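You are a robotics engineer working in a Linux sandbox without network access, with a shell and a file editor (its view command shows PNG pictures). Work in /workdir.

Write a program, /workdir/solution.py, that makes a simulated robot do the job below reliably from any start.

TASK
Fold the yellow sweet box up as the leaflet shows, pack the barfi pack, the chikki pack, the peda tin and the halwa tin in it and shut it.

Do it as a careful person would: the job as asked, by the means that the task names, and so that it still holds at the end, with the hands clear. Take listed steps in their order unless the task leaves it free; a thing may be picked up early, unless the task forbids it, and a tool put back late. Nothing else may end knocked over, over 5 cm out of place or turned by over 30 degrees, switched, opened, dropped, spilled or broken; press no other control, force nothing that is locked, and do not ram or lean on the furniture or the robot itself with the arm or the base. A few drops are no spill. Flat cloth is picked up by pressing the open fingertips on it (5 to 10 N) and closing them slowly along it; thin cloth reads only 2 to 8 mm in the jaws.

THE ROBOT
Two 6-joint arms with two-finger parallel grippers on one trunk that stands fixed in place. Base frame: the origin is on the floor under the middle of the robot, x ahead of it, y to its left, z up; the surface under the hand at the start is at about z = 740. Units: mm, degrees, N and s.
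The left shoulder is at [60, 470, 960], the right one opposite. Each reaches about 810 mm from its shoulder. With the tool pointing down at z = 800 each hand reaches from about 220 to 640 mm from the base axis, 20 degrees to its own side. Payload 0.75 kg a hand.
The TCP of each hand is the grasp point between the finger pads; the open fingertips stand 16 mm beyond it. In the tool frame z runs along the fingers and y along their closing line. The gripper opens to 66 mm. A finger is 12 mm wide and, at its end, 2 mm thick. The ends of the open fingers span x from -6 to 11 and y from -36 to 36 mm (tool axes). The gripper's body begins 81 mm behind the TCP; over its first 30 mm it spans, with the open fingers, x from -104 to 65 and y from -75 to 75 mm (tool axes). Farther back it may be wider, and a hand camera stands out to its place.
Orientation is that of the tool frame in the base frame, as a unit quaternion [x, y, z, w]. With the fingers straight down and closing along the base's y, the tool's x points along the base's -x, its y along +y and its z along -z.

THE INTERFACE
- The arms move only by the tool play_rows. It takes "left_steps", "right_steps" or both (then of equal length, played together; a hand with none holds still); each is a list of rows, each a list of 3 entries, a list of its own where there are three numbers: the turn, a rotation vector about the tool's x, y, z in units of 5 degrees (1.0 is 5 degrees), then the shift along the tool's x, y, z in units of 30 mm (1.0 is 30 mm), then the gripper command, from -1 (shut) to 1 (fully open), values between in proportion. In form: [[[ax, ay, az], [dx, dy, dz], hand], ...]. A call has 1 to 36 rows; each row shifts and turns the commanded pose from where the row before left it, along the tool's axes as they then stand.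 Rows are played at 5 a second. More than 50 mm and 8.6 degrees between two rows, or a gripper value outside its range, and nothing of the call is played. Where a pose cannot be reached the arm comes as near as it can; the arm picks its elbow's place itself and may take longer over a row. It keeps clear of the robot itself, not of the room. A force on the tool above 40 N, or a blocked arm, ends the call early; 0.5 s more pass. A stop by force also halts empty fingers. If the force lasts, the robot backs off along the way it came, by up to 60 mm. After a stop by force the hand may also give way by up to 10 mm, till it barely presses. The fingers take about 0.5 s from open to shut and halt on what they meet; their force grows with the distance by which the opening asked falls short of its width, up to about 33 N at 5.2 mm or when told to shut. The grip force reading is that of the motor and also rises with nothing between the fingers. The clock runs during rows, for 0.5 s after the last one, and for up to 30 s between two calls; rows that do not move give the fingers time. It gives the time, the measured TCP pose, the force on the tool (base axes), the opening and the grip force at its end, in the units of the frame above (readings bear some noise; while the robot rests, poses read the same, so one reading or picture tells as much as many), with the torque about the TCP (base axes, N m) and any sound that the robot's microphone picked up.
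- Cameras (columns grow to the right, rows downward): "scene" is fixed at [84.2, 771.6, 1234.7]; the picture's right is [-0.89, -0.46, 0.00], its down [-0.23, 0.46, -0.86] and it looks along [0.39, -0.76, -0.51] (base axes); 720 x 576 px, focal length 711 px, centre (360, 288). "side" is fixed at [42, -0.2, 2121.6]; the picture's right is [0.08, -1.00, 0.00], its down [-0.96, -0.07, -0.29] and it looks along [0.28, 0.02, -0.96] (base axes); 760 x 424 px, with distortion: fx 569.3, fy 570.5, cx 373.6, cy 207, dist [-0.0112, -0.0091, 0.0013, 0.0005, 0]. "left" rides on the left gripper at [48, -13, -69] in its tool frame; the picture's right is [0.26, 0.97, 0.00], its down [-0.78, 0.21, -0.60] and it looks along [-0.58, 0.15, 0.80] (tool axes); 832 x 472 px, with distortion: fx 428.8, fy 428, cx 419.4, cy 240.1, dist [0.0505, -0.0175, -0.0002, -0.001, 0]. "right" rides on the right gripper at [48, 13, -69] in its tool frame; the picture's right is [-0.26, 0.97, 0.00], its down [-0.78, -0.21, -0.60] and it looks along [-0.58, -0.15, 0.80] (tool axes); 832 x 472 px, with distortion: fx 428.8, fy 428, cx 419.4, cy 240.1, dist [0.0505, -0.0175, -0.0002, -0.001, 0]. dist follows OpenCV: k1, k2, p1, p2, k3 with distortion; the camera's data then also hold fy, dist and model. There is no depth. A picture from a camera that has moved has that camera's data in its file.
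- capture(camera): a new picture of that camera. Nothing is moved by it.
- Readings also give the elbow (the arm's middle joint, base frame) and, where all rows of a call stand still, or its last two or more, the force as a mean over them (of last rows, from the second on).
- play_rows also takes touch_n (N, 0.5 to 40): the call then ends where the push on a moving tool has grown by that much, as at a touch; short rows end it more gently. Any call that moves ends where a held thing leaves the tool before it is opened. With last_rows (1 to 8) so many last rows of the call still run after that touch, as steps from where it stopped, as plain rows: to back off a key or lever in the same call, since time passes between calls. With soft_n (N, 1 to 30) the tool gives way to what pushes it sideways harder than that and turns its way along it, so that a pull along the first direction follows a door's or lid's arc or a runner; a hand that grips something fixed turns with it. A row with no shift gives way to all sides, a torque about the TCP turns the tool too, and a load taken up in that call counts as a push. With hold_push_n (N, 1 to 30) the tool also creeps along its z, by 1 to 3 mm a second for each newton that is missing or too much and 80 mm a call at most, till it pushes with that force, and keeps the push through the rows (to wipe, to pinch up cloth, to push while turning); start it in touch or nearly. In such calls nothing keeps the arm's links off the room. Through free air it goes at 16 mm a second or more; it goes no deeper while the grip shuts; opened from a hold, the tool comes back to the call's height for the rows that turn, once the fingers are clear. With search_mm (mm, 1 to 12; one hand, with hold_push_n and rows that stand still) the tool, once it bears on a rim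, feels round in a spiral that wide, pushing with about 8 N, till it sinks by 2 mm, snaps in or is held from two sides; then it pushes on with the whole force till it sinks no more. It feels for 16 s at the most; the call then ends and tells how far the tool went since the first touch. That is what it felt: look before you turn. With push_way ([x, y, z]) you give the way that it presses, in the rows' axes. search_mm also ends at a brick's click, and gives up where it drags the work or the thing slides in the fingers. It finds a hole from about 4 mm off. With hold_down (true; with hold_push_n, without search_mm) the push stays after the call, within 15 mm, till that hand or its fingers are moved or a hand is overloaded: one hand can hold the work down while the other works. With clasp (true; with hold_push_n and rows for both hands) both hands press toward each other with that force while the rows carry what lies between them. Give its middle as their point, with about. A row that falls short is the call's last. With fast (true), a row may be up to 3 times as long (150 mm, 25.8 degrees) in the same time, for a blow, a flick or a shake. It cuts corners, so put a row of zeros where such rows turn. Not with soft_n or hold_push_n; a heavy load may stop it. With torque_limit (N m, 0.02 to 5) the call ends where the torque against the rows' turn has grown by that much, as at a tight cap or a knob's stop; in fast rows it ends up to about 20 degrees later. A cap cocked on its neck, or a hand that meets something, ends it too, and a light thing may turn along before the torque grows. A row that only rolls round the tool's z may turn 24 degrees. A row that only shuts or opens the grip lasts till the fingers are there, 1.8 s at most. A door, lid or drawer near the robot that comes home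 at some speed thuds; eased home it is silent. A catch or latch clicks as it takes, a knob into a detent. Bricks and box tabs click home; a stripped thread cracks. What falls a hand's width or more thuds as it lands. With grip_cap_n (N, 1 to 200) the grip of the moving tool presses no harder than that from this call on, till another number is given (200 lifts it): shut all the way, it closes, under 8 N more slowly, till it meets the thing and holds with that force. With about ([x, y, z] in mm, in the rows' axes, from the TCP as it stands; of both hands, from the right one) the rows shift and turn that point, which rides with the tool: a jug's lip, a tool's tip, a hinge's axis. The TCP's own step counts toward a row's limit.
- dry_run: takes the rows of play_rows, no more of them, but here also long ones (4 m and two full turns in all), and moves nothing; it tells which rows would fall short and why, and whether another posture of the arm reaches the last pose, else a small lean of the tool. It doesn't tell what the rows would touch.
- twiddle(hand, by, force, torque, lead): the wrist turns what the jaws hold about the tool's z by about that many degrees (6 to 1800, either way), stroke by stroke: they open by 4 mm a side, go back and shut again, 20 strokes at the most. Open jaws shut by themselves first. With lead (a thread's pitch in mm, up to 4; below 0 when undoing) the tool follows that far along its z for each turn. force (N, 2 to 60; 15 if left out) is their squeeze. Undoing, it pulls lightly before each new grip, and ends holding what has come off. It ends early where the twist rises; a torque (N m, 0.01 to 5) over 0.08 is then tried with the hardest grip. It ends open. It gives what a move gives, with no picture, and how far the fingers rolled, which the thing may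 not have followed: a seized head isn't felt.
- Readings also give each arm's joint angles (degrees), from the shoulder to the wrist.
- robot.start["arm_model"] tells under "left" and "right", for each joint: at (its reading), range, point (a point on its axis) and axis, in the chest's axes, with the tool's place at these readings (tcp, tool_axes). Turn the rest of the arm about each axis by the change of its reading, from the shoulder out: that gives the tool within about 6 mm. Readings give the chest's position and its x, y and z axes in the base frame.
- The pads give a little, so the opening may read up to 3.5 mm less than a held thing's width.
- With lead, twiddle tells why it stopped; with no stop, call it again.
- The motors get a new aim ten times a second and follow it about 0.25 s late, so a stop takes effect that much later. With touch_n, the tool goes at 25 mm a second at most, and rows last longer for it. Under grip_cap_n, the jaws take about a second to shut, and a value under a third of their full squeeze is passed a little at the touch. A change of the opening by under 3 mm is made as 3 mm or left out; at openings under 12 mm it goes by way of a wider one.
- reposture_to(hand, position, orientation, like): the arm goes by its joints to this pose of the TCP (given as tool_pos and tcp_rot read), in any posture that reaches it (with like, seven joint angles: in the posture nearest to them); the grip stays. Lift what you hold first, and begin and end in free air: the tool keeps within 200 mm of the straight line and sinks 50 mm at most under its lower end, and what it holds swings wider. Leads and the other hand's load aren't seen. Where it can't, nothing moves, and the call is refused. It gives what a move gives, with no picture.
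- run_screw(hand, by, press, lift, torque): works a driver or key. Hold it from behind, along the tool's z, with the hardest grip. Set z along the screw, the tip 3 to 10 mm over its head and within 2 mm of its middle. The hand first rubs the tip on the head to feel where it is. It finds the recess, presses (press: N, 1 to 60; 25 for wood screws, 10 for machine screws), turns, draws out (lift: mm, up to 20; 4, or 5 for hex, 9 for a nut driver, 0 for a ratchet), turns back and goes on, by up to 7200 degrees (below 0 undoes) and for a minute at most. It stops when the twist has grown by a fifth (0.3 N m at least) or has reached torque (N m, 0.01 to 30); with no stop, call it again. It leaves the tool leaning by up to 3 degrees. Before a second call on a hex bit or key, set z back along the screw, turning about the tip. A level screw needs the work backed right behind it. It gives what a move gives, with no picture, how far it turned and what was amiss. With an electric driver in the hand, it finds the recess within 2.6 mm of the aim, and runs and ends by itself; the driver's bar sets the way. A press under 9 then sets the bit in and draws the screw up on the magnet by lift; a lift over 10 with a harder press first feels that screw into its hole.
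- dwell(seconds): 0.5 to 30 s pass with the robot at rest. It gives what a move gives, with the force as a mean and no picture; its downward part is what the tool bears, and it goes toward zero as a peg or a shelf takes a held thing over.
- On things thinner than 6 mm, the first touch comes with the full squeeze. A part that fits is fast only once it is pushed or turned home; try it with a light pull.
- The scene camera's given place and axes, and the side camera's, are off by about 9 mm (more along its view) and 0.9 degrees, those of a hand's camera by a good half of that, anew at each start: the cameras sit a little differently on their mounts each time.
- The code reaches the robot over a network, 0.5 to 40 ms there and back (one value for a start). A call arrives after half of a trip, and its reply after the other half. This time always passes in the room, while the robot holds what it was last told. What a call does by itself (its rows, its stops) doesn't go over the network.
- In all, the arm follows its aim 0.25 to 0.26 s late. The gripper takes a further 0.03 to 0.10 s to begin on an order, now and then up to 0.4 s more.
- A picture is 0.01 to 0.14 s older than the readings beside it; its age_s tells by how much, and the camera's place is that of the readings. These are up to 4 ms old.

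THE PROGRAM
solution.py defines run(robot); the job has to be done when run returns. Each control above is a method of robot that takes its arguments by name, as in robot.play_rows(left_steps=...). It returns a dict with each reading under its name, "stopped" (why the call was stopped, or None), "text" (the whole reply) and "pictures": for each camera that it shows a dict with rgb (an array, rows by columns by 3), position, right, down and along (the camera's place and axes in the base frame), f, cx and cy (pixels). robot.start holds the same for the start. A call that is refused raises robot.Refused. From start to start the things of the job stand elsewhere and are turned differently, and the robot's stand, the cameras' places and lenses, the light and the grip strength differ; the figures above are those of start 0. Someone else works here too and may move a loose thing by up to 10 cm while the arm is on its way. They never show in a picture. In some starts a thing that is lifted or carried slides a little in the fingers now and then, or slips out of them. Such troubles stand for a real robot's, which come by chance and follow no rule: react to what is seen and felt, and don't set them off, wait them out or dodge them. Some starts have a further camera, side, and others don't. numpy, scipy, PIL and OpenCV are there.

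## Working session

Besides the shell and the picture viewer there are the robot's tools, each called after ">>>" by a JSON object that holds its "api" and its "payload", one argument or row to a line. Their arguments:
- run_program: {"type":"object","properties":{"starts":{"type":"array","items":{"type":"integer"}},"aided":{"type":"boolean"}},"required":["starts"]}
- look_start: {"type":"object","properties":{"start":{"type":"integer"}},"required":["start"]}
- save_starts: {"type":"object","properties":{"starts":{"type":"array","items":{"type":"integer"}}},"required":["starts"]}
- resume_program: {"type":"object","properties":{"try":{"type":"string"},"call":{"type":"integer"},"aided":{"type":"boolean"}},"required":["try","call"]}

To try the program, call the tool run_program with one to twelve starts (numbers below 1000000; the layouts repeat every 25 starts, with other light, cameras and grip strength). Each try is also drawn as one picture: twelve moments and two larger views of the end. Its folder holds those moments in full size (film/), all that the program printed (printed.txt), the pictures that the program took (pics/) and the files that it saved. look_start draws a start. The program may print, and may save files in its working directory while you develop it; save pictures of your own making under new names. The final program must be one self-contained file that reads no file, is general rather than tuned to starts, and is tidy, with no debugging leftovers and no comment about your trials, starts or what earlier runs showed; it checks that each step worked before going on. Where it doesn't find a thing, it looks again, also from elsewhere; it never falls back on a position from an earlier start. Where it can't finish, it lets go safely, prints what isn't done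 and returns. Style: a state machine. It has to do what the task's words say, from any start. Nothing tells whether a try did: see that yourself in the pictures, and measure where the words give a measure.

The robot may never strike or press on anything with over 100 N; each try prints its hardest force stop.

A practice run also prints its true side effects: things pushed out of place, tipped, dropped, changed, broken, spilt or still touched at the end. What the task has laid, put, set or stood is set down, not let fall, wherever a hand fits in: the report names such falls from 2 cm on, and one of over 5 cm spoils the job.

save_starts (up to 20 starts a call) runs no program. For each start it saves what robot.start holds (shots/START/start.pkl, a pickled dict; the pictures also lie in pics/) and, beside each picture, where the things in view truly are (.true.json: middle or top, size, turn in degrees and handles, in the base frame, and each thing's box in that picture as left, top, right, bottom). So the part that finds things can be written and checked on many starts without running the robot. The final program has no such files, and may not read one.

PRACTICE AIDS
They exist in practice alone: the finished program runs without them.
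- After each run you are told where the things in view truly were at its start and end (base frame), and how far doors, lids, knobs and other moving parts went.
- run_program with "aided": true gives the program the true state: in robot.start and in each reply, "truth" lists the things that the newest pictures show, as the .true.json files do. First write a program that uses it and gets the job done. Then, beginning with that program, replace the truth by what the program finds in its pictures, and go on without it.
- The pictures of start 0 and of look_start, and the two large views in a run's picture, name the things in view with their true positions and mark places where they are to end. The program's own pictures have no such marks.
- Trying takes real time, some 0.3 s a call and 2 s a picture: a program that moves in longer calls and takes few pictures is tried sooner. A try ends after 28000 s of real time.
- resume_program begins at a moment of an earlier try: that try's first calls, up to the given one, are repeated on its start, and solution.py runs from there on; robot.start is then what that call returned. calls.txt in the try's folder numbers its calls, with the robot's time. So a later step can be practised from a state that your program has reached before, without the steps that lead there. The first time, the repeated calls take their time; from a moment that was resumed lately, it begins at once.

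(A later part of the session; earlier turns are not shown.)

```bash
cd /workdir; cat src/i_job.py
```

```text
# ---------------------------------------------------------------- the job

MIDDLE = np.array([400.0, 0.0, TABLE])
FOR_WALLS, FOR_LID, FOR_PACKING = (397, -30), (400, -60), (370, 15)     # where the box is worked on: x, and y towards the lid
SIDES = {"near": -1, "far": 1}
BERTHS = ((35, -16, 0), (-36, -17, 0), (30, 37, 90), (-30, 37, 90))     # x, y and heading of each sweet in the box


class Job:
    """The states of the job. Each one does one thing, looks at what came of it and returns the state to go on with."""

    def __init__(self, robot):
        self.rig = Rig(robot)
        self.eyes = Eyes(self.rig)
        self.sweets = list_sweets()
        self.hands = self.porter = self.table_ends = None
        self.state = self.find_blank
        self.tries, self.doubts, self.last_seen, self.fold_to, self.locked = Counter(), {}, {}, {}, ()

    def work(self):
        stops = 0
        while self.state:
            try:
                if stops:
                    self.recover(stops)
                    stops = 0
                self.state = self.state()
            except Stopped:
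                stops += 1

    def attempt(self, what, limit):
        """Counts a try, and returns how many went before it."""
        self.tries[what] += 1
        if self.tries[what] > limit:
            raise Trouble("could not " + what)
        return self.tries[what] - 1

    def recover(self, stops):
        self.attempt("move the arms freely", 40)
        if "other arm" in self.rig.reply["text"]:
            self.rig.shrink_back(self.rig.upper_first()[stops % 3 == 0])
        self.withdraw()
        if self.porter:
            self.look()

    def withdraw(self):
        """Sets down what is held, and takes one hand after the other away from the work."""
        for sweet in self.sweets:
            if sweet.held_by:
                self.porter.set_down(sweet)
        for hand in self.rig.upper_first():
            if self.hands:
                self.hands.let_go(hand)
            self.stand_aside([hand])

    def stand_aside(self, hands):
        self.rig.rise(hands, 190)
        self.rig.travel({hand: Spot((380, -370 * SIGN[hand], TABLE + 230), DOWN, 66) for hand in hands})

    # ------------------------------------------------------------ looking

    def expect(self, name, angle, doubt):
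        """Notes what the next move should make of a crease, and returns its angle so far."""
        before, self.hands.angles[name], self.doubts[name] = self.hands.angles[name], angle, doubt
        return before

    def look(self):
        """Looks at the box from both ends and from the side, and finds its place and the angles of its creases."""
        hands, eyes = self.hands, self.eyes
        lengthwise = hands.frame.local(hands.surface())[:, 1]
        targets = {hands.front: min(lengthwise.min() + 130, 20), hands.back: max(lengthwise.max() - 130, -20)}
        hands.part()
        self.rig.travel({hand: eyes.spot(hand, hands.frame.place((0, y, 20)), -90 * SIGN[hand], 38, 340) for hand, y in targets.items()})
        fit = self.fit([eyes.take(name) for name in (*HANDS, "scene")])
        if fit.agreement < 0.75:
            self.stand_aside(HANDS)
            fit = max(fit, self.fit([eyes.take(name) for name in (*HANDS, "scene")]), key=lambda fit: fit.agreement)
        hands.frame, hands.angles = fit.box()
        hands.angles.update({name: 88.0 for name in EARS if hands.angles[name] > 55})      # folded in, they hardly show
        self.doubts = {name: 40.0 for name in EARS if hands.angles[PANELS[name][0]] > 45}
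        if fit.agreement < 0.6:
            self.attempt("make out the box", 4)
            self.look()
        self.last_seen = dict(hands.angles)

    def fit(self, views):
        """The box as the views show it: as expected, else pushed out of place, else folded otherwise, else as last seen."""
        best, expected = None, self.hands.angles
        for angles, frame_doubt, least, enough in ((expected, (8, 8, 4), 2.0, 0.88), (expected, (45, 45, 15), 2.0, 0.88),
                                                   (expected, (20, 20, 8), 20.0, 0.8), (self.last_seen, (45, 45, 15), 2.0, 0.88),
                                                   (self.last_seen, (45, 45, 15), 15.0, 0.88)):
            fit = Fit(views, best.box()[0] if best else self.hands.frame, angles, frame_doubt,
                      {name: self.doubts.get(name, least) if angles is expected else least for name in CREASES if name not in self.locked})
            fit.search()
            fit.refine()
            if not best or fit.agreement > best.agreement + 0.04:
                best = fit
            if best.agreement > enough:
                break
        return best

    def in_box(self, place):
        return bool(np.all(np.abs(self.hands.frame.local(np.r_[place, 0])[:2]) < (68, 56))) and self.hands.angles["front"] > 60

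    def peer(self, sweet, place, distance):
        """What a hand's camera finds of the sweet when it looks at that place."""
        hand, inside = hand_for(sweet.place if sweet.place is not None and abs(place[1]) < 130 else place), self.in_box(place)
        target = np.r_[place, TABLE + 12]
        away = shoulder(hand) - target
        bearing = np.degrees(np.arctan2(away[1], away[0]))
        sights = [(bearing + turn, slope, distance + more) for slope in ((12, 20) if inside else (35, 20, 50))
                  for more in (0, 60) for turn in (0, 30, -30, 60, -60, 90, -90, 120, -120)]
        sight = self.rig.choose(hand, lambda sight: [self.eyes.spot(hand, target, *sight)], sights,
                                [self.porter.obstacles(None), self.rig.aimed(other(hand)).points()])
        self.hands.approach(hand, self.eyes.spot(hand, target, *sight))
        return sweet.finds(self.eyes.take(hand), CARD * inside)

    def likely_places(self, sweet):
        if sweet.place is not None:
            yield sweet.place, 200
        self.stand_aside(HANDS)
        for miss, pose in sweet.finds(self.eyes.take("scene"))[:2]:
            if miss < 12:
                yield pose[:2], 200
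        yield self.hands.frame.origin[:2], 260
        for y, x in itertools.product((360, -360, 150, -150), (340, 520, 680)):
            yield np.array([x, y], float), 330

    def locate(self, sweet):
        """Finds the sweet from close by: where it was, else where the fixed camera shows it, else anywhere on the table."""
        for place, distance in self.likely_places(sweet):
            for _ in range(3):
                finds = self.peer(sweet, place, distance)
                if not finds or finds[0][0] > (9 if distance < 250 else 20):
                    break
                miss, pose = finds[0]
                if miss < (6 if self.in_box(place) else 3) and np.linalg.norm(pose[:2] - place) < 30:
                    sweet.place, sweet.yaw, sweet.viewed, sweet.packed = pose[:2], pose[2], True, self.in_box(pose[:2])
                    return
                place, distance = pose[:2], 200
        raise Trouble("could not find the " + sweet.name)

    # ------------------------------------------------------------ keeping the place of work in order

    def station(self, place):
        return Frame(place[0], place[1] * self.hands.frame.lid_side, 0.0, self.hands.frame.lid_side)

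    def intrusions(self, sweet, places):
        """How far the sweet, at each of these places, would reach into the room that the box and the fingers along its edges need."""
        hands, walls, rolled = self.hands, self.station(FOR_WALLS), {"front": 90, "top": 90, "inner": 90}
        zones = [(surface(self.station(FOR_PACKING), {**rolled, "near wing": 90, "far wing": 90, "flap": 55}), 15)]
        if hands.angles["flap"] < 48:
            zones += [(surface(self.station(FOR_LID), rolled), 38)]
        if hands.angles["front"] < 60:
            zones += [(surface(walls, {"lid": 90}), 38), (surface(walls, {}), 15)]
            zones += [(surface(hands.frame.towards(walls, part), {}), 4) for part in np.linspace(0.1, 0.9, 9)]
        return np.max([sweet.radius + margin - cdist(places, points[:, :2]).min(1) for points, margin in zones], axis=0)

    def in_the_way(self, sweet):
        return not sweet.packed and self.intrusions(sweet, [sweet.place])[0] > 0

    def put_by(self, sweet):
        """Takes the sweet to a free place beside the work, no further out than the table is known to go."""
        side = np.sign(sweet.place[1])
        places = np.array([(x, side * y) for x in range(290, 560, 15) for y in np.arange(self.table_ends[side], 245, -12)])
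        places = places[cdist(places, [each.place for each in self.sweets if each is not sweet]).min(1) > 85]
        costs = 30 * np.maximum(self.intrusions(sweet, places) + 8, 0) + cdist(places, [sweet.place, (440, 330 * side)]).sum(1)
        goals = []
        for place in places[np.argsort(costs)[:40]]:
            if len(goals) < 3 and all(np.linalg.norm(place - goal) > 40 for goal, _ in goals):
                goals.append((place, None))
        leans = [(0, 0)] + [(along, across) for lean in (8, 16, 24, 32) for along in (lean, -lean) for across in (0, 6, -6)]
        plan = (self.porter.plan(sweet, goals, leans, 0.0)
                or self.porter.plan(sweet, goals, [(along, 0) for along in (38, -38, 44, -44)], 0.0, 10, -3.0))
        if plan:
            self.porter.carry(sweet, plan)
        else:
            self.porter.draw_in(sweet, np.array([400, side * self.table_ends[side]]))

    def settled(self, station):
        """True if the box stands at that station with no sweet in its way; else does one thing about it."""
        hands, goal = self.hands, self.station(station)
        for sweet in self.sweets:
            if self.in_the_way(sweet) and self.tries["clear the " + sweet.name] < 3:
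                self.attempt("clear the " + sweet.name, 3)
                self.locate(sweet)
                if self.in_the_way(sweet):
                    self.put_by(sweet)
                    self.locate(sweet)
                self.look()
                return False
        move, slack = (hands.slide, (10, 10, 4)) if hands.angles["front"] > 80 else (hands.drag, (12, 20, 6))
        leniency = 1 + self.tries["bring the box to its place of work"] / 12
        if np.all(np.abs([*(hands.frame.origin - goal.origin)[:2], hands.frame.yaw]) < leniency * np.array(slack)):
            return True
        self.attempt("bring the box to its place of work", 20)
        move(goal)
        hands.frame = goal
        self.look()
        return False

    def prised(self, hand, names, point, out, length, held_at):
        """True if these creases stand open enough for a finger to get behind the flap; else prises it up."""
        if sum(self.hands.angles[name] for name in names) > 12:
            return True
        tilts = (1.3, 1.3, 0.5, 2.1)
        tilt = tilts[self.attempt("prise up the " + names[0], 9) % len(tilts)]
        for name in names:
            self.expect(name, 24 / len(names), 12)
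        self.hands.hold(other(hand), 0, held_at, (28, 22) if self.locked else (40, 34, 28))
        self.hands.prise(hand, Crease(self.hands.frame, point, out, length), tilt)
        self.look()
        return False

    def inner_wall_prised(self):
        return self.hands.angles["front"] > 12 or self.prised(self.hands.front, ["inner", "top"], (0, -125.5), (0, -1), 51.5, 100)

    def fold(self, hand, name, crease, rest, first_to, *how):
        """Folds a flap over so that it comes to rest at about the angle 'rest'; further than before, if it fell short."""
        self.attempt("fold the " + name, 5)
        angle = self.expect(name, rest, 30)
        to = min(self.fold_to[name] + 1.3 * (rest - angle), 172) if name in self.fold_to and angle > rest - 20 else first_to
        self.fold_to[name] = to
        self.hands.fold(hand, crease, angle, to, *how)

    # ------------------------------------------------------------ states

    def find_blank(self):
        def blank_in(views):
            fits = [min((Fit(views, Frame(*MIDDLE[:2], yaw, lid_side), {}, (70, 70, 25), {}) for yaw in (-60, 0, 60)), key=Fit.search)
                    for lid_side in (1, -1)]
            return max((fit.refine() for fit in fits), key=lambda fit: fit.agreement)

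        more = 25 * self.attempt("find the flat box", 4)
        self.stand_aside(HANDS)
        best = blank_in([self.eyes.take("scene", (3, 0.3))])
        if best.agreement < 0.65:
            self.rig.travel({hand: self.eyes.spot(hand, MIDDLE, -90 * SIGN[hand], 38, 420 - more) for hand in HANDS})
            best = blank_in([self.eyes.take(hand, (8, 3)) for hand in HANDS])
        if best.agreement < 0.65:
            return self.find_blank
        frame = best.box()[0]
        if cos(frame.yaw) < 0:
            frame = Frame(*frame.origin[:2], wrap(frame.yaw + 180), -frame.lid_side)
        self.hands = Hands(self.rig, frame)
        return self.calibrate

    def calibrate(self):
        """Pictures of the flat blank from many sides tell how far the arms and cameras are off their readings."""
        rig, eyes, frame, sightings = self.rig, self.eyes, self.hands.frame, []
        for hand in HANDS:
            for spot in eyes.survey(hand, frame, 14):
                rig.travel({hand: spot})
                seen = sighting(eyes.take(hand, (15, 4)), frame)
                if seen:
                    sightings.append((hand, rig.arms[hand].q, *seen))
            self.stand_aside([hand])
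        view = eyes.take("scene", (3, 0.3))
        check = Fit([view], frame, {}, (40, 40, 15), {})
        check.search()
        moved = np.linalg.norm(check.refine().box()[0].origin - frame.origin) > 4 and self.tries["find the flat box"] < 3
        if moved or min(sum(seen[0] == hand for seen in sightings) for hand in HANDS) < 8:
            return self.find_blank
        self.hands.frame = eyes.calibrate(sightings, frame, view)
        return self.find_sweets

    def find_sweets(self):
        view = self.eyes.take("scene")
        self.porter = Porter(self.hands, self.eyes, self.sweets, find_leaflet(view))
        for sweet in self.sweets:
            sweet.place = next((pose[:2] for miss, pose in sweet.finds(view) if miss < 12), None)
        return self.view_sweets

    def view_sweets(self):
        for sweet in self.sweets:
            if not sweet.viewed:
                self.locate(sweet)
        self.table_ends = {side: max(350, *(side * sweet.place[1] for sweet in self.sweets)) for side in (-1, 1)}
        self.look()
        return self.fold_sides

    def fold_sides(self):
        hands = self.hands
        if not (self.settled(FOR_WALLS) and self.inner_wall_prised()
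                and all(self.prised(hands.front, [name + " side"], (81.6 * side, -45), (side, 0), 51, 58) for name, side in SIDES.items())):
            return self.fold_sides
        low = {name + " side": side for name, side in SIDES.items() if hands.angles[name + " side"] < 86}
        if not low:
            return self.fold_ears
        hands.hold(hands.back, 0, 45)
        for name, side in low.items():
            self.fold(hands.front, name, Crease(hands.frame, (81.6 * side, -25), (side, 0), 51), 91, 157, (-10, -15, -20, -25), 8, 9)
        self.look()
        return self.fold_sides

    def fold_ears(self):
        for side, end in (("far", "front"), ("near", "front"), ("near", "back"), ("far", "back")):
            name = "%s %s ear" % (side, end)
            if self.hands.angles[name] < 55:
                if self.settled(FOR_WALLS):
                    self.attempt("fold the " + name, 4)
                    self.expect(name, 88, 40)
                    self.hands.fold_ear(SIDES[side], 1 if end == "back" else -1)
                    self.look()
                return self.fold_ears
        return self.roll_front

    def roll_front(self):
        hands = self.hands
        if hands.angles["front"] > 84 and (self.rig.clicks or self.tries["lock the front wall"] > 3):
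            self.locked = ("front", "top", "inner", "near front ear", "far front ear")
            hands.angles.update(dict.fromkeys(self.locked, 90.0))
            return self.fold_wings
        if min(hands.angles[name] for name in EARS) < 55:
            return self.fold_ears
        for name, side in SIDES.items():
            angle = hands.angles[name + " side"]
            if not 80 < angle < 90.5 and self.tries["set the %s side" % name] < 2 + self.tries["lock the front wall"]:
                if self.settled(FOR_WALLS):
                    self.attempt("set the %s side" % name, 9)
                    self.expect(name + " side", SIDE_ANGLE, 6)
                    hands.unbrace(hands.back, hands.brace(hands.back, side, SIDE_ANGLE + (6 if angle < 85 else -2)))
                    self.look()
                return self.roll_front
        if self.settled(FOR_WALLS) and self.inner_wall_prised():
            self.attempt("lock the front wall", 7)
            self.rig.clicks = 0
            try:
                hands.roll()
                hands.seat()
            finally:
                for name, sprung in (("front", 52), ("top", 25), ("inner", 80)):
                    self.expect(name, 90 if self.rig.clicks else sprung, 30)
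            self.look()
        return self.roll_front

    def fold_wings(self):
        hands = self.hands
        wings = {name + " wing": side for name, side in SIDES.items()}
        low = [name for name in wings if hands.angles[name] < 90.5 - 1.5 * self.tries["fold the " + name]]
        high = [name for name in wings if hands.angles[name] > 100 and self.tries["ease the " + name] < 3]
        if not low and not high and hands.angles["flap"] > 48:
            return self.raise_lid
        if (self.settled(FOR_LID) and all(self.prised(hands.back, [name], (77.1 * wings[name], 204), (wings[name], 0), 42.5, 28) for name in low)
                and self.prised(hands.back, ["flap"], (0, 255.6), (0, 1), 42.2, 28)):
            hands.hold(hands.front, 0, 140, (28, 22, 34))
            for name in low + high:
                crease = Crease(hands.frame, (77.1 * wings[name], 208), (wings[name], 0), 42.5)
                if name in low:
                    self.fold(hands.back, name, crease, 96, 156, (10, 15, 20, 25), 8, 5)
                self.expect(name, 95, 20)
                hands.ease(hands.back, crease, 95 if name in low else 90 - 8 * self.attempt("ease the " + name, 3))
            if hands.angles["flap"] <= 48:
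                self.fold(hands.back, "flap", Crease(hands.frame, (0, 255.6), (0, 1), 42.2), 58, 112, (0, -8, 8, -16, 16), 3, 4)
            self.look()
        return self.fold_wings

    def raise_lid(self):
        if self.hands.angles["back"] > 18:
            return self.pack
        if self.settled(FOR_PACKING):
            self.attempt("raise the lid", 4)
            try:
                self.hands.raise_lid(not any(sweet.packed for sweet in self.sweets))
            finally:
                self.expect("back", 30, 15)
                self.expect("lid", 2 + self.hands.angles["lid"] / 2, 6)
            self.look()
        return self.raise_lid

    def pack(self):
        for sweet, (x, y, turn) in zip(self.sweets, BERTHS):
            if not sweet.packed:
                self.locate(sweet)
                if not sweet.packed:
                    self.attempt("pack the " + sweet.name, 7)
                    frame = self.hands.frame
                    plan = self.porter.plan(sweet, [(frame.place((x, y, 0))[:2], frame.yaw + turn)],
                                            [(along, 0) for along in (0, -8, 8, -16, 16, -24, 24)], CARD)
                    self.stand_aside([other(hand_for(sweet.place))])
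                    if plan:
                        self.porter.carry(sweet, plan, frame.axes @ (0, -9 * (y > 0), 0))      # past the ears, which may lean in
                    else:
                        self.put_by(sweet)
                    self.look()
                return self.pack
        return self.shut

    def shut(self):
        angles = self.hands.angles
        if angles["back"] > 84 and angles["back"] + angles["lid"] > 176:
            self.stand_aside(HANDS)
            return None
        if angles["back"] <= 18:
            return self.raise_lid
        if not self.settled(FOR_PACKING):
            return self.shut
        if angles["flap"] < 42:
            self.attempt("fold the flap again", 3)
            try:
                self.hands.refold_flap()
            finally:
                for name, sprung, doubt in (("back", 10, 30), ("lid", 25, 30), ("flap", 58, 3)):
                    self.expect(name, sprung, doubt)
            self.look()
        else:
            self.attempt("shut the lid", 4)
            try:
                self.hands.shut()
            finally:
                for name in ("back", "lid", "flap"):
                    self.expect(name, 90, 30)
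            self.rig.wait(5)
            self.look()
        return self.shut


def run(robot):
    job = Job(robot)
    try:
        job.work()
    except (Trouble, robot.Refused) as trouble:
        print("Stopped in the step '%s': %s." % (job.state.__name__.replace("_", " "), trouble))
        print("Not packed: %s. The box is not shut." % (", ".join(sweet.name for sweet in job.sweets if not sweet.packed) or "nothing"))
        try:
            job.withdraw()
        except (Stopped, robot.Refused):
            print("The hands could not be taken clear.")
    else:
        print("The box is folded, packed and shut.")
```

>>> {"api": "run_program", "payload": {
  "starts": [109,110,111,112,113,114],
  "aided": true
}}

```text
start 109: the program ran to its end; ended at 1396 s after 545 calls; force stops 0; side effects: none; picture: runs/138_start109/film.png
truly, at the start (base frame, mm): yellow sweet box middle [457.0, -111.0, 741.0], turned -10.0 degrees; barfi pack middle [644.0, -427.0, 751.0], turned 45.0 degrees; yellow sweet box inside top [457.0, -110.0, 743.0], turned -10.0 degrees; chikki pack middle [443.0, -365.0, 750.0], turned -69.0 degrees; peda tin middle [435.0, 243.0, 751.0], turned 167.0 degrees; halwa tin middle [590.0, 332.0, 751.0], turned -38.0 degrees; yellow sweet box left lid wing middle [396.0, 95.0, 741.0], turned to 0.0 degrees (shut 90.0, open 0.0); yellow sweet box lid flap middle [505.0, 161.0, 741.0], turned to 0.0 degrees (shut 90.0, open 0.0); yellow sweet box lid middle [490.0, 75.0, 741.0], turned to -0.0 degrees (shut 90.0, open 0.0); yellow sweet box left back ear middle [369.0, 3.0, 741.0], turned to 0.0 degrees (shut 90.0, open 0.0); yellow sweet box back wall middle [474.0, -16.0, 741.0], turned to -0.0 degrees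 (shut 90.0, open 0.0); yellow sweet box right lid wing middle [585.0, 61.0, 741.0], turned to 0.0 degrees (shut 90.0, open 0.0); yellow sweet box left front ear middle [335.0, -189.0, 741.0], turned to -0.0 degrees (shut 90.0, open 0.0); yellow sweet box wall top middle [435.0, -236.0, 741.0], turned to -0.0 degrees (shut 90.0, open 0.0); yellow sweet box front wall middle [440.0, -207.0, 741.0], turned to -0.0 degrees (shut 90.0, open 0.0); yellow sweet box inner wall middle [430.0, -264.0, 741.0], turned to -0.0 degrees (shut 90.0, open 0.0)
truly, at the end (base frame, mm): yellow sweet box middle [374.0, 14.0, 741.0], turned 0.0 degrees; barfi pack middle [408.0, -2.0, 754.0], turned -1.0 degrees; yellow sweet box inside top [374.0, 16.0, 743.0], turned 0.0 degrees; chikki pack middle [335.0, -2.0, 753.0], turned 1.0 degrees; peda tin middle [407.0, 53.0, 754.0], turned 167.0 degrees; halwa tin middle [344.0, 55.0, 754.0], turned -38.0 degrees; yellow sweet box back wall middle [373.0, 87.0, 767.0], turned to 87.5 degrees (shut 90.0, open 0.0); yellow sweet box right back ear middle [426.0, 83.0, 767.0], turned to 89.5 degrees (shut 90.0, open 0.0); yellow sweet box left back ear middle [320.0, 82.0, 767.0], turned to 89.5 degrees (shut 90.0, open 0.0); yellow sweet box wall top middle [374.0, -55.0, 793.0], turned to 88.1 degrees (shut 90.0, open 0.0); yellow sweet box front wall middle [375.0, -58.0, 767.0], turned to 89.4 degrees (shut 90.0, open 0.0); yellow sweet box inner wall middle [374.0, -51.0, 768.0], turned to 91.1 degrees (shut 90.0, open 0.0); yellow sweet box right front ear middle [427.0, -54.0, 767.0], turned to 89.6 degrees (shut 90.0, open 0.0); yellow sweet box lid flap middle [374.0, -46.0, 772.0], turned to 87.5 degrees (shut 90.0, open 0.0);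 yellow sweet box left front ear middle [322.0, -55.0, 767.0], turned to 89.6 degrees (shut 90.0, open 0.0); yellow sweet box lid middle [374.0, 21.0, 793.0], turned to 92.1 degrees (shut 90.0, open 0.0)
truly, parts that move: yellow sweet box left lid wing turns from 90 (shut) to 0 (open) degrees: 0 at the start, 0 to 158.1 on the way, 93.1 at the end; yellow sweet box lid flap turns from 90 (shut) to 0 (open) degrees: 0 at the start, 0 to 109.6 on the way, 87.5 at the end; yellow sweet box lid turns from 90 (shut) to 0 (open) degrees: -0 at the start, -0.9 to 92.2 on the way, 92.1 at the end; yellow sweet box left back ear turns from 90 (shut) to 0 (open) degrees: 0 at the start, -65.9 to 172 on the way, 89.5 at the end; yellow sweet box back wall turns from 90 (shut) to 0 (open) degrees: -0 at the start, -0.9 to 90.5 on the way, 87.5 at the end; yellow sweet box right lid wing turns from 90 (shut) to 0 (open) degrees: 0 at the start, 0 to 169.2 on the way, 91.8 at the end; yellow sweet box left front ear turns from 90 (shut) to 0 (open) degrees: -0 at the start, -65.9 to 172 on the way, 89.6 at the end; yellow sweet box wall top turns from 90 (shut) to 0 (open) degrees: -0 at the start, -0 to 93.9 on the way, 88.1 at the end
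DONE 545 t=1396 {'bring the box to its place of work': 4, 'prise up the inner': 2}

start 110: the program ran to its end; ended at 1607 s after 650 calls; force stops 0; side effects: none; picture: runs/138_start110/film.png
truly, at the start (base frame, mm): yellow sweet box middle [434.0, -116.0, 741.0], turned 12.0 degrees; barfi pack middle [447.0, -443.0, 751.0], turned -180.0 degrees; yellow sweet box inside top [433.0, -114.0, 743.0], turned 12.0 degrees; chikki pack middle [638.0, -434.0, 750.0], turned 126.0 degrees; peda tin middle [523.0, 320.0, 751.0], turned 35.0 degrees; halwa tin middle [334.0, 274.0, 751.0], turned -97.0 degrees; yellow sweet box inner wall middle [466.0, -267.0, 741.0], turned to -0.0 degrees (shut 90.0, open 0.0); yellow sweet box wall top middle [460.0, -239.0, 741.0], turned to -0.0 degrees (shut 90.0, open 0.0); yellow sweet box front wall middle [454.0, -211.0, 741.0], turned to -0.0 degrees (shut 90.0, open 0.0); yellow sweet box left front ear middle [350.0, -234.0, 741.0], turned to -0.0 degrees (shut 90.0, open 0.0); yellow sweet box right front ear middle [559.0, -189.0, 741.0], turned to -0.0 degrees (shut 90.0, open 0.0); yellow sweet box left lid wing middle [299.0, 52.0, 741.0], turned to 0.0 degrees (shut 90.0, open 0.0); yellow sweet box left side middle [329.0, -138.0, 741.0], turned to -0.0 degrees (shut 90.0, open 0.0); yellow sweet box left back ear middle [309.0, -44.0, 741.0], turned to 0.0 degrees (shut 90.0, open 0.0); yellow sweet box lid middle [394.0, 69.0, 741.0], turned to -0.0 degrees (shut 90.0, open 0.0); yellow sweet box right side middle [539.0, -93.0, 741.0], turned to -0.0 degrees (shut 90.0, open 0.0)
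truly, at the end (base frame, mm): yellow sweet box middle [376.0, 3.0, 741.0], turned 0.0 degrees; barfi pack middle [414.0, -13.0, 754.0], turned -179.0 degrees; yellow sweet box inside top [376.0, 5.0, 743.0], turned 0.0 degrees; chikki pack middle [337.0, -14.0, 753.0], turned -180.0 degrees; peda tin middle [408.0, 35.0, 754.0], turned 35.0 degrees; yellow sweet box wall top middle [376.0, -65.0, 792.0], turned to 92.8 degrees (shut 90.0, open 0.0); yellow sweet box back wall middle [375.0, 76.0, 767.0], turned to 87.6 degrees (shut 90.0, open 0.0); yellow sweet box front wall middle [376.0, -69.0, 767.0], turned to 89.5 degrees (shut 90.0, open 0.0); yellow sweet box inner wall middle [376.0, -62.0, 767.0], turned to 87.5 degrees (shut 90.0, open 0.0); yellow sweet box right back ear middle [428.0, 72.0, 767.0], turned to 89.4 degrees (shut 90.0, open 0.0); yellow sweet box left front ear middle [324.0, -66.0, 767.0], turned to 89.6 degrees (shut 90.0, open 0.0); yellow sweet box right front ear middle [429.0, -65.0, 767.0], turned to 89.6 degrees (shut 90.0, open 0.0); yellow sweet box left back ear middle [322.0, 71.0, 767.0], turned to 89.4 degrees (shut 90.0, open 0.0); yellow sweet box lid flap middle [376.0, -57.0, 769.0], turned to 85.1 degrees (shut 90.0, open 0.0); yellow sweet box lid middle [376.0, 10.0, 791.0], turned to 93.5 degrees (shut 90.0, open 0.0); yellow sweet box right lid wing middle [452.0, 8.0, 772.0], turned to 93.5 degrees (shut 90.0, open 0.0)
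truly, parts that move: yellow sweet box inner wall turns from 90 (shut) to 0 (open) degrees: -0 at the start, -0 to 135.1 on the way, 87.5 at the end; yellow sweet box wall top turns from 90 (shut) to 0 (open) degrees: -0 at the start, -0 to 94 on the way, 92.8 at the end; yellow sweet box front wall turns from 90 (shut) to 0 (open) degrees: -0 at the start, -0.2 to 90.6 on the way, 89.5 at the end; yellow sweet box left front ear turns from 90 (shut) to 0 (open) degrees: -0 at the start, -72.6 to 172 on the way, 89.6 at the end; yellow sweet box right front ear turns from 90 (shut) to 0 (open) degrees: -0 at the start, -71.5 to 172 on the way, 89.6 at the end; yellow sweet box left lid wing turns from 90 (shut) to 0 (open) degrees: 0 at the start, 0 to 159.1 on the way, 93.9 at the end; yellow sweet box left side turns from 90 (shut) to 0 (open) degrees: -0 at the start, -0 to 159.1 on the way, 89.6 at the end; yellow sweet box left back ear turns from 90 (shut) to 0 (open) degrees: 0 at the start, -72.6 to 170.6 on the way, 89.4 at the end
238 fold_ear >> stopped in row 23 (right hand): the held thing left the tool; the commanded pose is 
297 seat >> stopped in row 3 (right hand): the held thing left the tool; the commanded pose is now t
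346 prise >> stopped in row 10 (left hand): the held thing left the tool; the commanded pose is now 
DONE 650 t=1607 {'bring the box to its place of work': 4, 'prise up the inner': 2, 'prise up the far

start 111: the program ran to its end; ended at 1567 s after 625 calls; force stops 0; side effects: none; picture: runs/138_start111/film.png
truly, at the start (base frame, mm): yellow sweet box middle [477.0, -68.0, 741.0], turned 22.0 degrees; barfi pack middle [383.0, -371.0, 751.0], turned 85.0 degrees; yellow sweet box inside top [476.0, -66.0, 743.0], turned 22.0 degrees; chikki pack middle [621.0, -398.0, 750.0], turned -154.0 degrees; peda tin middle [543.0, 289.0, 751.0], turned 105.0 degrees; halwa tin middle [659.0, 149.0, 751.0], turned 12.0 degrees; yellow sweet box left front ear middle [413.0, -198.0, 741.0], turned to -0.0 degrees (shut 90.0, open 0.0); yellow sweet box left side middle [377.0, -107.0, 741.0], turned to -0.0 degrees (shut 90.0, open 0.0); yellow sweet box front wall middle [513.0, -158.0, 741.0], turned to -0.0 degrees (shut 90.0, open 0.0); yellow sweet box wall top middle [523.0, -185.0, 741.0], turned to -0.0 degrees (shut 90.0, open 0.0); yellow sweet box inner wall middle [534.0, -211.0, 741.0], turned to -0.0 degrees (shut 90.0, open 0.0); yellow sweet box left back ear middle [342.0, -17.0, 741.0], turned to 0.0 degrees (shut 90.0, open 0.0); yellow sweet box left lid wing middle [316.0, 76.0, 741.0], turned to 0.0 degrees (shut 90.0, open 0.0); yellow sweet box back wall middle [441.0, 23.0, 741.0], turned to -0.0 degrees (shut 90.0, open 0.0); yellow sweet box right front ear middle [612.0, -119.0, 741.0], turned to -0.0 degrees (shut 90.0, open 0.0); yellow sweet box lid middle [407.0, 108.0, 741.0], turned to 0.0 degrees (shut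 90.0, open 0.0)
truly, at the end (base frame, mm): yellow sweet box middle [377.0, 16.0, 741.0], turned 0.0 degrees; barfi pack middle [413.0, 0.0, 754.0], turned -1.0 degrees; yellow sweet box inside top [377.0, 17.0, 743.0], turned 0.0 degrees; chikki pack middle [341.0, -2.0, 753.0], turned 179.0 degrees; peda tin middle [409.0, 49.0, 754.0], turned 104.0 degrees; halwa tin middle [347.0, 56.0, 754.0], turned 104.0 degrees; yellow sweet box back wall middle [377.0, 88.0, 767.0], turned to 87.6 degrees (shut 90.0, open 0.0); yellow sweet box right back ear middle [430.0, 84.0, 767.0], turned to 89.4 degrees (shut 90.0, open 0.0); yellow sweet box left back ear middle [324.0, 84.0, 767.0], turned to 89.4 degrees (shut 90.0, open 0.0); yellow sweet box wall top middle [376.0, -53.0, 793.0], turned to 87.0 degrees (shut 90.0, open 0.0); yellow sweet box front wall middle [376.0, -56.0, 767.0], turned to 89.4 degrees (shut 90.0, open 0.0); yellow sweet box right front ear middle [429.0, -53.0, 767.0], turned to 89.6 degrees (shut 90.0, open 0.0); yellow sweet box inner wall middle [376.0, -49.0, 768.0], turned to 92.2 degrees (shut 90.0, open 0.0); yellow sweet box left front ear middle [324.0, -53.0, 767.0], turned to 89.6 degrees (shut 90.0, open 0.0); yellow sweet box lid flap middle [376.0, -45.0, 769.0], turned to 86.1 degrees (shut 90.0, open 0.0); yellow sweet box lid middle [377.0, 23.0, 791.0], turned to 93.6 degrees (shut 90.0, open 0.0)
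truly, parts that move: yellow sweet box left front ear turns from 90 (shut) to 0 (open) degrees: -0 at the start, -69.1 to 172 on the way, 89.6 at the end; yellow sweet box left side turns from 90 (shut) to 0 (open) degrees: -0 at the start, -0 to 158 on the way, 89.4 at the end; yellow sweet box front wall turns from 90 (shut) to 0 (open) degrees: -0 at the start, -0.2 to 90.6 on the way, 89.4 at the end; yellow sweet box wall top turns from 90 (shut) to 0 (open) degrees: -0 at the start, -0 to 92.4 on the way, 87 at the end; yellow sweet box inner wall turns from 90 (shut) to 0 (open) degrees: -0 at the start, -0 to 132.4 on the way, 92.2 at the end; yellow sweet box left back ear turns from 90 (shut) to 0 (open) degrees: 0 at the start, -69.1 to 166.3 on the way, 89.4 at the end; yellow sweet box left lid wing turns from 90 (shut) to 0 (open) degrees: 0 at the start, 0 to 160 on the way, 93.6 at the end; yellow sweet box back wall turns from 90 (shut) to 0 (open) degrees: -0 at the start, -0.7 to 90.5 on the way, 87.6 at the end
277 seat >> heard: click, click | stopped in row 1 (right hand): the held thing left the tool; the c
557 carry >> stopped in row 8 (left hand): the held thing left the tool; the commanded pose is now t
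DONE 625 t=1567 {'bring the box to its place of work': 4, 'prise up the far side': 2, 'fold the far

start 112: the program ran to its end; ended at 1614 s after 682 calls; force stops 0; side effects: none; picture: runs/138_start112/film.png
truly, at the start (base frame, mm): yellow sweet box middle [398.0, -97.0, 741.0], turned -25.0 degrees; barfi pack middle [507.0, -298.0, 751.0], turned 14.0 degrees; yellow sweet box inside top [399.0, -95.0, 743.0], turned -25.0 degrees; chikki pack middle [494.0, -445.0, 750.0], turned -92.0 degrees; peda tin middle [468.0, 346.0, 751.0], turned 108.0 degrees; halwa tin middle [276.0, 226.0, 751.0], turned -4.0 degrees; yellow sweet box left back ear middle [343.0, 36.0, 741.0], turned to 0.0 degrees (shut 90.0, open 0.0); yellow sweet box left lid wing middle [393.0, 118.0, 741.0], turned to 0.0 degrees (shut 90.0, open 0.0); yellow sweet box inner wall middle [332.0, -237.0, 741.0], turned to -0.0 degrees (shut 90.0, open 0.0); yellow sweet box wall top middle [344.0, -211.0, 741.0], turned to -0.0 degrees (shut 90.0, open 0.0); yellow sweet box front wall middle [357.0, -185.0, 741.0], turned to -0.0 degrees (shut 90.0, open 0.0); yellow sweet box right front ear middle [454.0, -231.0, 741.0], turned to -0.0 degrees (shut 90.0, open 0.0); yellow sweet box lid middle [479.0, 75.0, 741.0], turned to -0.0 degrees (shut 90.0, open 0.0); yellow sweet box back wall middle [440.0, -9.0, 741.0], turned to -0.0 degrees (shut 90.0, open 0.0); yellow sweet box left side middle [301.0, -51.0, 741.0], turned to -0.0 degrees (shut 90.0, open 0.0); yellow sweet box lid flap middle [516.0, 154.0, 741.0], turned to 0.0 degrees (shut 90.0, open 0.0)
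truly, at the end (base frame, mm): yellow sweet box middle [372.0, 11.0, 741.0], turned 0.0 degrees; barfi pack middle [599.0, -299.0, 751.0], turned 13.0 degrees; yellow sweet box inside top [372.0, 13.0, 743.0], turned 0.0 degrees; chikki pack middle [494.0, -445.0, 750.0], turned -92.0 degrees; peda tin middle [468.0, 346.0, 751.0], turned 108.0 degrees; halwa tin middle [366.0, 352.0, 751.0], turned -4.0 degrees; yellow sweet box lid flap middle [370.0, 243.0, 854.0], turned to 59.6 degrees (shut 90.0, open 0.0); yellow sweet box lid middle [371.0, 185.0, 800.0], turned to -1.0 degrees (shut 90.0, open 0.0); yellow sweet box right lid wing middle [446.0, 179.0, 819.0], turned to 94.2 degrees (shut 90.0, open 0.0); yellow sweet box left lid wing middle [295.0, 178.0, 819.0], turned to 92.6 degrees (shut 90.0, open 0.0); yellow sweet box back wall middle [371.0, 105.0, 755.0], turned to 30.6 degrees (shut 90.0, open 0.0); yellow sweet box right back ear middle [425.0, 81.0, 767.0], turned to 88.1 degrees (shut 90.0, open 0.0); yellow sweet box wall top middle [372.0, -57.0, 793.0], turned to 82.9 degrees (shut 90.0, open 0.0); yellow sweet box left back ear middle [318.0, 82.0, 767.0], turned to 85.2 degrees (shut 90.0, open 0.0); yellow sweet box front wall middle [372.0, -60.0, 767.0], turned to 89.5 degrees (shut 90.0, open 0.0); yellow sweet box right front ear middle [425.0, -57.0, 768.0], turned to 89.6 degrees (shut 90.0, open 0.0)
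truly, parts that move: yellow sweet box left back ear turns from 90 (shut) to 0 (open) degrees: 0 at the start, -72.7 to 164.8 on the way, 85.2 at the end; yellow sweet box left lid wing turns from 90 (shut) to 0 (open) degrees: 0 at the start, 0 to 172 on the way, 92.6 at the end; yellow sweet box inner wall turns from 90 (shut) to 0 (open) degrees: -0 at the start, -0 to 133.8 on the way, 96.2 at the end; yellow sweet box wall top turns from 90 (shut) to 0 (open) degrees: -0 at the start, -0 to 90.1 on the way, 82.9 at the end; yellow sweet box front wall turns from 90 (shut) to 0 (open) degrees: -0 at the start, -0.2 to 90.6 on the way, 89.5 at the end; yellow sweet box right front ear turns from 90 (shut) to 0 (open) degrees: -0 at the start, -27.9 to 172 on the way, 89.6 at the end; yellow sweet box lid turns from 90 (shut) to 0 (open) degrees: -0 at the start, -1 to 6.7 on the way, -1 at the end; yellow sweet box back wall turns from 90 (shut) to 0 (open) degrees: -0 at the start, -0.1 to 79.9 on the way, 30.6 at the end
553 stopped: the barfi pack is no longer where it was seen
575 stopped: the barfi pack is no longer where it was seen
593 stopped: the barfi pack is no longer where it was seen
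611 stopped: the barfi pack is no longer where it was seen
629 stopped: the barfi pack is no longer where it was seen
647 stopped: the barfi pack is no longer where it was seen
665 stopped: the barfi pack is no longer where it was seen
! TROUBLE could not pack the barfi pack

start 113: the program ran to its end; ended at 1498 s after 591 calls; force stops 0; side effects: none; picture: runs/138_start113/film.png
truly, at the start (base frame, mm): yellow sweet box middle [408.0, 91.0, 741.0], turned -165.0 degrees; barfi pack middle [348.0, -486.0, 751.0], turned 25.0 degrees; yellow sweet box inside top [408.0, 90.0, 743.0], turned -165.0 degrees; chikki pack middle [358.0, -345.0, 750.0], turned 7.0 degrees; peda tin middle [390.0, 305.0, 751.0], turned -169.0 degrees; halwa tin middle [698.0, 348.0, 751.0], turned 164.0 degrees; yellow sweet box right lid wing middle [364.0, -119.0, 741.0], turned to 0.0 degrees (shut 90.0, open 0.0); yellow sweet box right back ear middle [329.0, -30.0, 741.0], turned to 0.0 degrees (shut 90.0, open 0.0); yellow sweet box right side middle [304.0, 64.0, 741.0], turned to -0.0 degrees (shut 90.0, open 0.0); yellow sweet box right front ear middle [279.0, 158.0, 741.0], turned to -0.0 degrees (shut 90.0, open 0.0); yellow sweet box front wall middle [382.0, 185.0, 741.0], turned to -0.0 degrees (shut 90.0, open 0.0); yellow sweet box wall top middle [375.0, 213.0, 741.0], turned to -0.0 degrees (shut 90.0, open 0.0); yellow sweet box lid middle [456.0, -91.0, 741.0], turned to 0.0 degrees (shut 90.0, open 0.0); yellow sweet box inner wall middle [368.0, 241.0, 741.0], turned to -0.0 degrees (shut 90.0, open 0.0); yellow sweet box lid flap middle [479.0, -176.0, 741.0], turned to 0.0 degrees (shut 90.0, open 0.0); yellow sweet box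 back wall middle [433.0, -3.0, 741.0], turned to -0.0 degrees (shut 90.0, open 0.0)
truly, at the end (base frame, mm): yellow sweet box middle [375.0, -14.0, 741.0], turned -179.0 degrees; barfi pack middle [407.0, 1.0, 754.0], turned 1.0 degrees; yellow sweet box inside top [375.0, -16.0, 743.0], turned -179.0 degrees; chikki pack middle [335.0, 0.0, 753.0], turned 1.0 degrees; peda tin middle [408.0, -51.0, 754.0], turned -168.0 degrees; halwa tin middle [698.0, 348.0, 751.0], turned 164.0 degrees; yellow sweet box lid flap middle [378.0, -245.0, 856.0], turned to 58.6 degrees (shut 90.0, open 0.0); yellow sweet box lid middle [377.0, -187.0, 802.0], turned to -1.0 degrees (shut 90.0, open 0.0); yellow sweet box left lid wing middle [453.0, -179.0, 820.0], turned to 93.8 degrees (shut 90.0, open 0.0); yellow sweet box right lid wing middle [302.0, -181.0, 820.0], turned to 94.2 degrees (shut 90.0, open 0.0); yellow sweet box back wall middle [376.0, -108.0, 755.0], turned to 31.3 degrees (shut 90.0, open 0.0); yellow sweet box right back ear middle [323.0, -84.0, 767.0], turned to 87.4 degrees (shut 90.0, open 0.0); yellow sweet box left back ear middle [429.0, -82.0, 768.0], turned to 88.5 degrees (shut 90.0, open 0.0); yellow sweet box wall top middle [374.0, 54.0, 793.0], turned to 86.4 degrees (shut 90.0, open 0.0); yellow sweet box front wall middle [374.0, 58.0, 767.0], turned to 89.4 degrees (shut 90.0, open 0.0); yellow sweet box left front ear middle [427.0, 55.0, 768.0], turned to 89.8 degrees (shut 90.0, open 0.0)
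truly, parts that move: yellow sweet box right lid wing turns from 90 (shut) to 0 (open) degrees: 0 at the start, 0 to 160.5 on the way, 94.2 at the end; yellow sweet box right back ear turns from 90 (shut) to 0 (open) degrees: 0 at the start, -73.2 to 169.7 on the way, 87.4 at the end; yellow sweet box right side turns from 90 (shut) to 0 (open) degrees: -0 at the start, -0 to 159.3 on the way, 89.4 at the end; yellow sweet box right front ear turns from 90 (shut) to 0 (open) degrees: -0 at the start, -73.3 to 172 on the way, 89.6 at the end; yellow sweet box front wall turns from 90 (shut) to 0 (open) degrees: -0 at the start, -0.2 to 90.6 on the way, 89.4 at the end; yellow sweet box wall top turns from 90 (shut) to 0 (open) degrees: -0 at the start, -0 to 91.9 on the way, 86.4 at the end; yellow sweet box lid turns from 90 (shut) to 0 (open) degrees: 0 at the start, -1 to 6.9 on the way, -1 at the end; yellow sweet box inner wall turns from 90 (shut) to 0 (open) degrees: -0 at the start, -0 to 132 on the way, 92.8 at the end
134 prise >> stopped in row 10 (left hand): the held thing left the tool; the commanded pose is now 
135 prise >> stopped in row 1 (left hand): the held thing left the tool; the commanded pose is now t
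! TROUBLE could not find the peda tin

start 114: the program ran to its end; ended at 1589 s after 628 calls; force stops 1, the hardest at 40 N; side effects: none; picture: runs/138_start114/film.png
truly, at the start (base frame, mm): yellow sweet box middle [407.0, -36.0, 741.0], turned 32.0 degrees; barfi pack middle [323.0, -366.0, 751.0], turned -104.0 degrees; yellow sweet box inside top [406.0, -35.0, 743.0], turned 32.0 degrees; chikki pack middle [641.0, -400.0, 750.0], turned 0.0 degrees; peda tin middle [493.0, 300.0, 751.0], turned -91.0 degrees; halwa tin middle [421.0, 371.0, 751.0], turned -90.0 degrees; yellow sweet box left front ear middle [369.0, -176.0, 741.0], turned to -0.0 degrees (shut 90.0, open 0.0); yellow sweet box wall top middle [474.0, -143.0, 741.0], turned to -0.0 degrees (shut 90.0, open 0.0); yellow sweet box left side middle [317.0, -93.0, 741.0], turned to -0.0 degrees (shut 90.0, open 0.0); yellow sweet box front wall middle [459.0, -119.0, 741.0], turned to -0.0 degrees (shut 90.0, open 0.0); yellow sweet box inner wall middle [490.0, -167.0, 741.0], turned to -0.0 degrees (shut 90.0, open 0.0); yellow sweet box lid middle [307.0, 124.0, 741.0], turned to -0.0 degrees (shut 90.0, open 0.0); yellow sweet box back wall middle [356.0, 46.0, 741.0], turned to -0.0 degrees (shut 90.0, open 0.0); yellow sweet box right lid wing middle [386.0, 178.0, 741.0], turned to 0.0 degrees (shut 90.0, open 0.0); yellow sweet box lid flap middle [260.0, 198.0, 741.0], turned to 0.0 degrees (shut 90.0, open 0.0); yellow sweet box right back ear middle [446.0, 103.0, 741.0], turned to 0.0 degrees (shut 90.0, open 0.0)
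truly, at the end (base frame, mm): yellow sweet box middle [381.0, 12.0, 741.0], turned 1.0 degrees; barfi pack middle [422.0, -1.0, 754.0], turned -179.0 degrees; yellow sweet box inside top [381.0, 14.0, 743.0], turned 1.0 degrees; chikki pack middle [346.0, -5.0, 753.0], turned 1.0 degrees; peda tin middle [414.0, 46.0, 754.0], turned -90.0 degrees; halwa tin middle [350.0, 49.0, 754.0], turned -90.0 degrees; yellow sweet box back wall middle [380.0, 85.0, 767.0], turned to 87.5 degrees (shut 90.0, open 0.0); yellow sweet box wall top middle [382.0, -56.0, 793.0], turned to 85.0 degrees (shut 90.0, open 0.0); yellow sweet box right back ear middle [434.0, 81.0, 767.0], turned to 90.0 degrees (shut 90.0, open 0.0); yellow sweet box left back ear middle [327.0, 80.0, 767.0], turned to 89.6 degrees (shut 90.0, open 0.0); yellow sweet box front wall middle [382.0, -59.0, 767.0], turned to 89.4 degrees (shut 90.0, open 0.0); yellow sweet box inner wall middle [382.0, -52.0, 768.0], turned to 94.2 degrees (shut 90.0, open 0.0); yellow sweet box right front ear middle [435.0, -55.0, 767.0], turned to 89.6 degrees (shut 90.0, open 0.0); yellow sweet box left front ear middle [330.0, -57.0, 767.0], turned to 89.6 degrees (shut 90.0, open 0.0); yellow sweet box lid flap middle [382.0, -48.0, 772.0], turned to 87.4 degrees (shut 90.0, open 0.0); yellow sweet box lid middle [381.0, 20.0, 793.0], turned to 92.2 degrees (shut 90.0, open 0.0)
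truly, parts that move: yellow sweet box left front ear turns from 90 (shut) to 0 (open) degrees: -0 at the start, -73 to 172 on the way, 89.6 at the end; yellow sweet box wall top turns from 90 (shut) to 0 (open) degrees: -0 at the start, -0 to 89.3 on the way, 85 at the end; yellow sweet box left side turns from 90 (shut) to 0 (open) degrees: -0 at the start, -0 to 159.2 on the way, 89.1 at the end; yellow sweet box front wall turns from 90 (shut) to 0 (open) degrees: -0 at the start, -0.2 to 90.6 on the way, 89.4 at the end; yellow sweet box inner wall turns from 90 (shut) to 0 (open) degrees: -0 at the start, -0 to 131.8 on the way, 94.2 at the end; yellow sweet box lid turns from 90 (shut) to 0 (open) degrees: -0 at the start, -0.8 to 92.3 on the way, 92.2 at the end; yellow sweet box back wall turns from 90 (shut) to 0 (open) degrees: -0 at the start, -1 to 90.5 on the way, 87.5 at the end; yellow sweet box right lid wing turns from 90 (shut) to 0 (open) degrees: 0 at the start, 0 to 172 on the way, 92.2 at the end
300 seat >> stopped in row 3 (right hand): the held thing left the tool; the commanded pose is now t
303 seat >> heard: click, click | stopped in row 3 (right hand): the held thing left the tool; the c
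306 seat >> stopped in row 3 (left hand): the force on the tool passed its limit at 40 N (the readin
365 prise >> stopped in row 10 (left hand): the held thing left the tool; the commanded pose is now 
DONE 628 t=1589 {'bring the box to its place of work': 4, 'prise up the inner': 2, 'prise up the far
```

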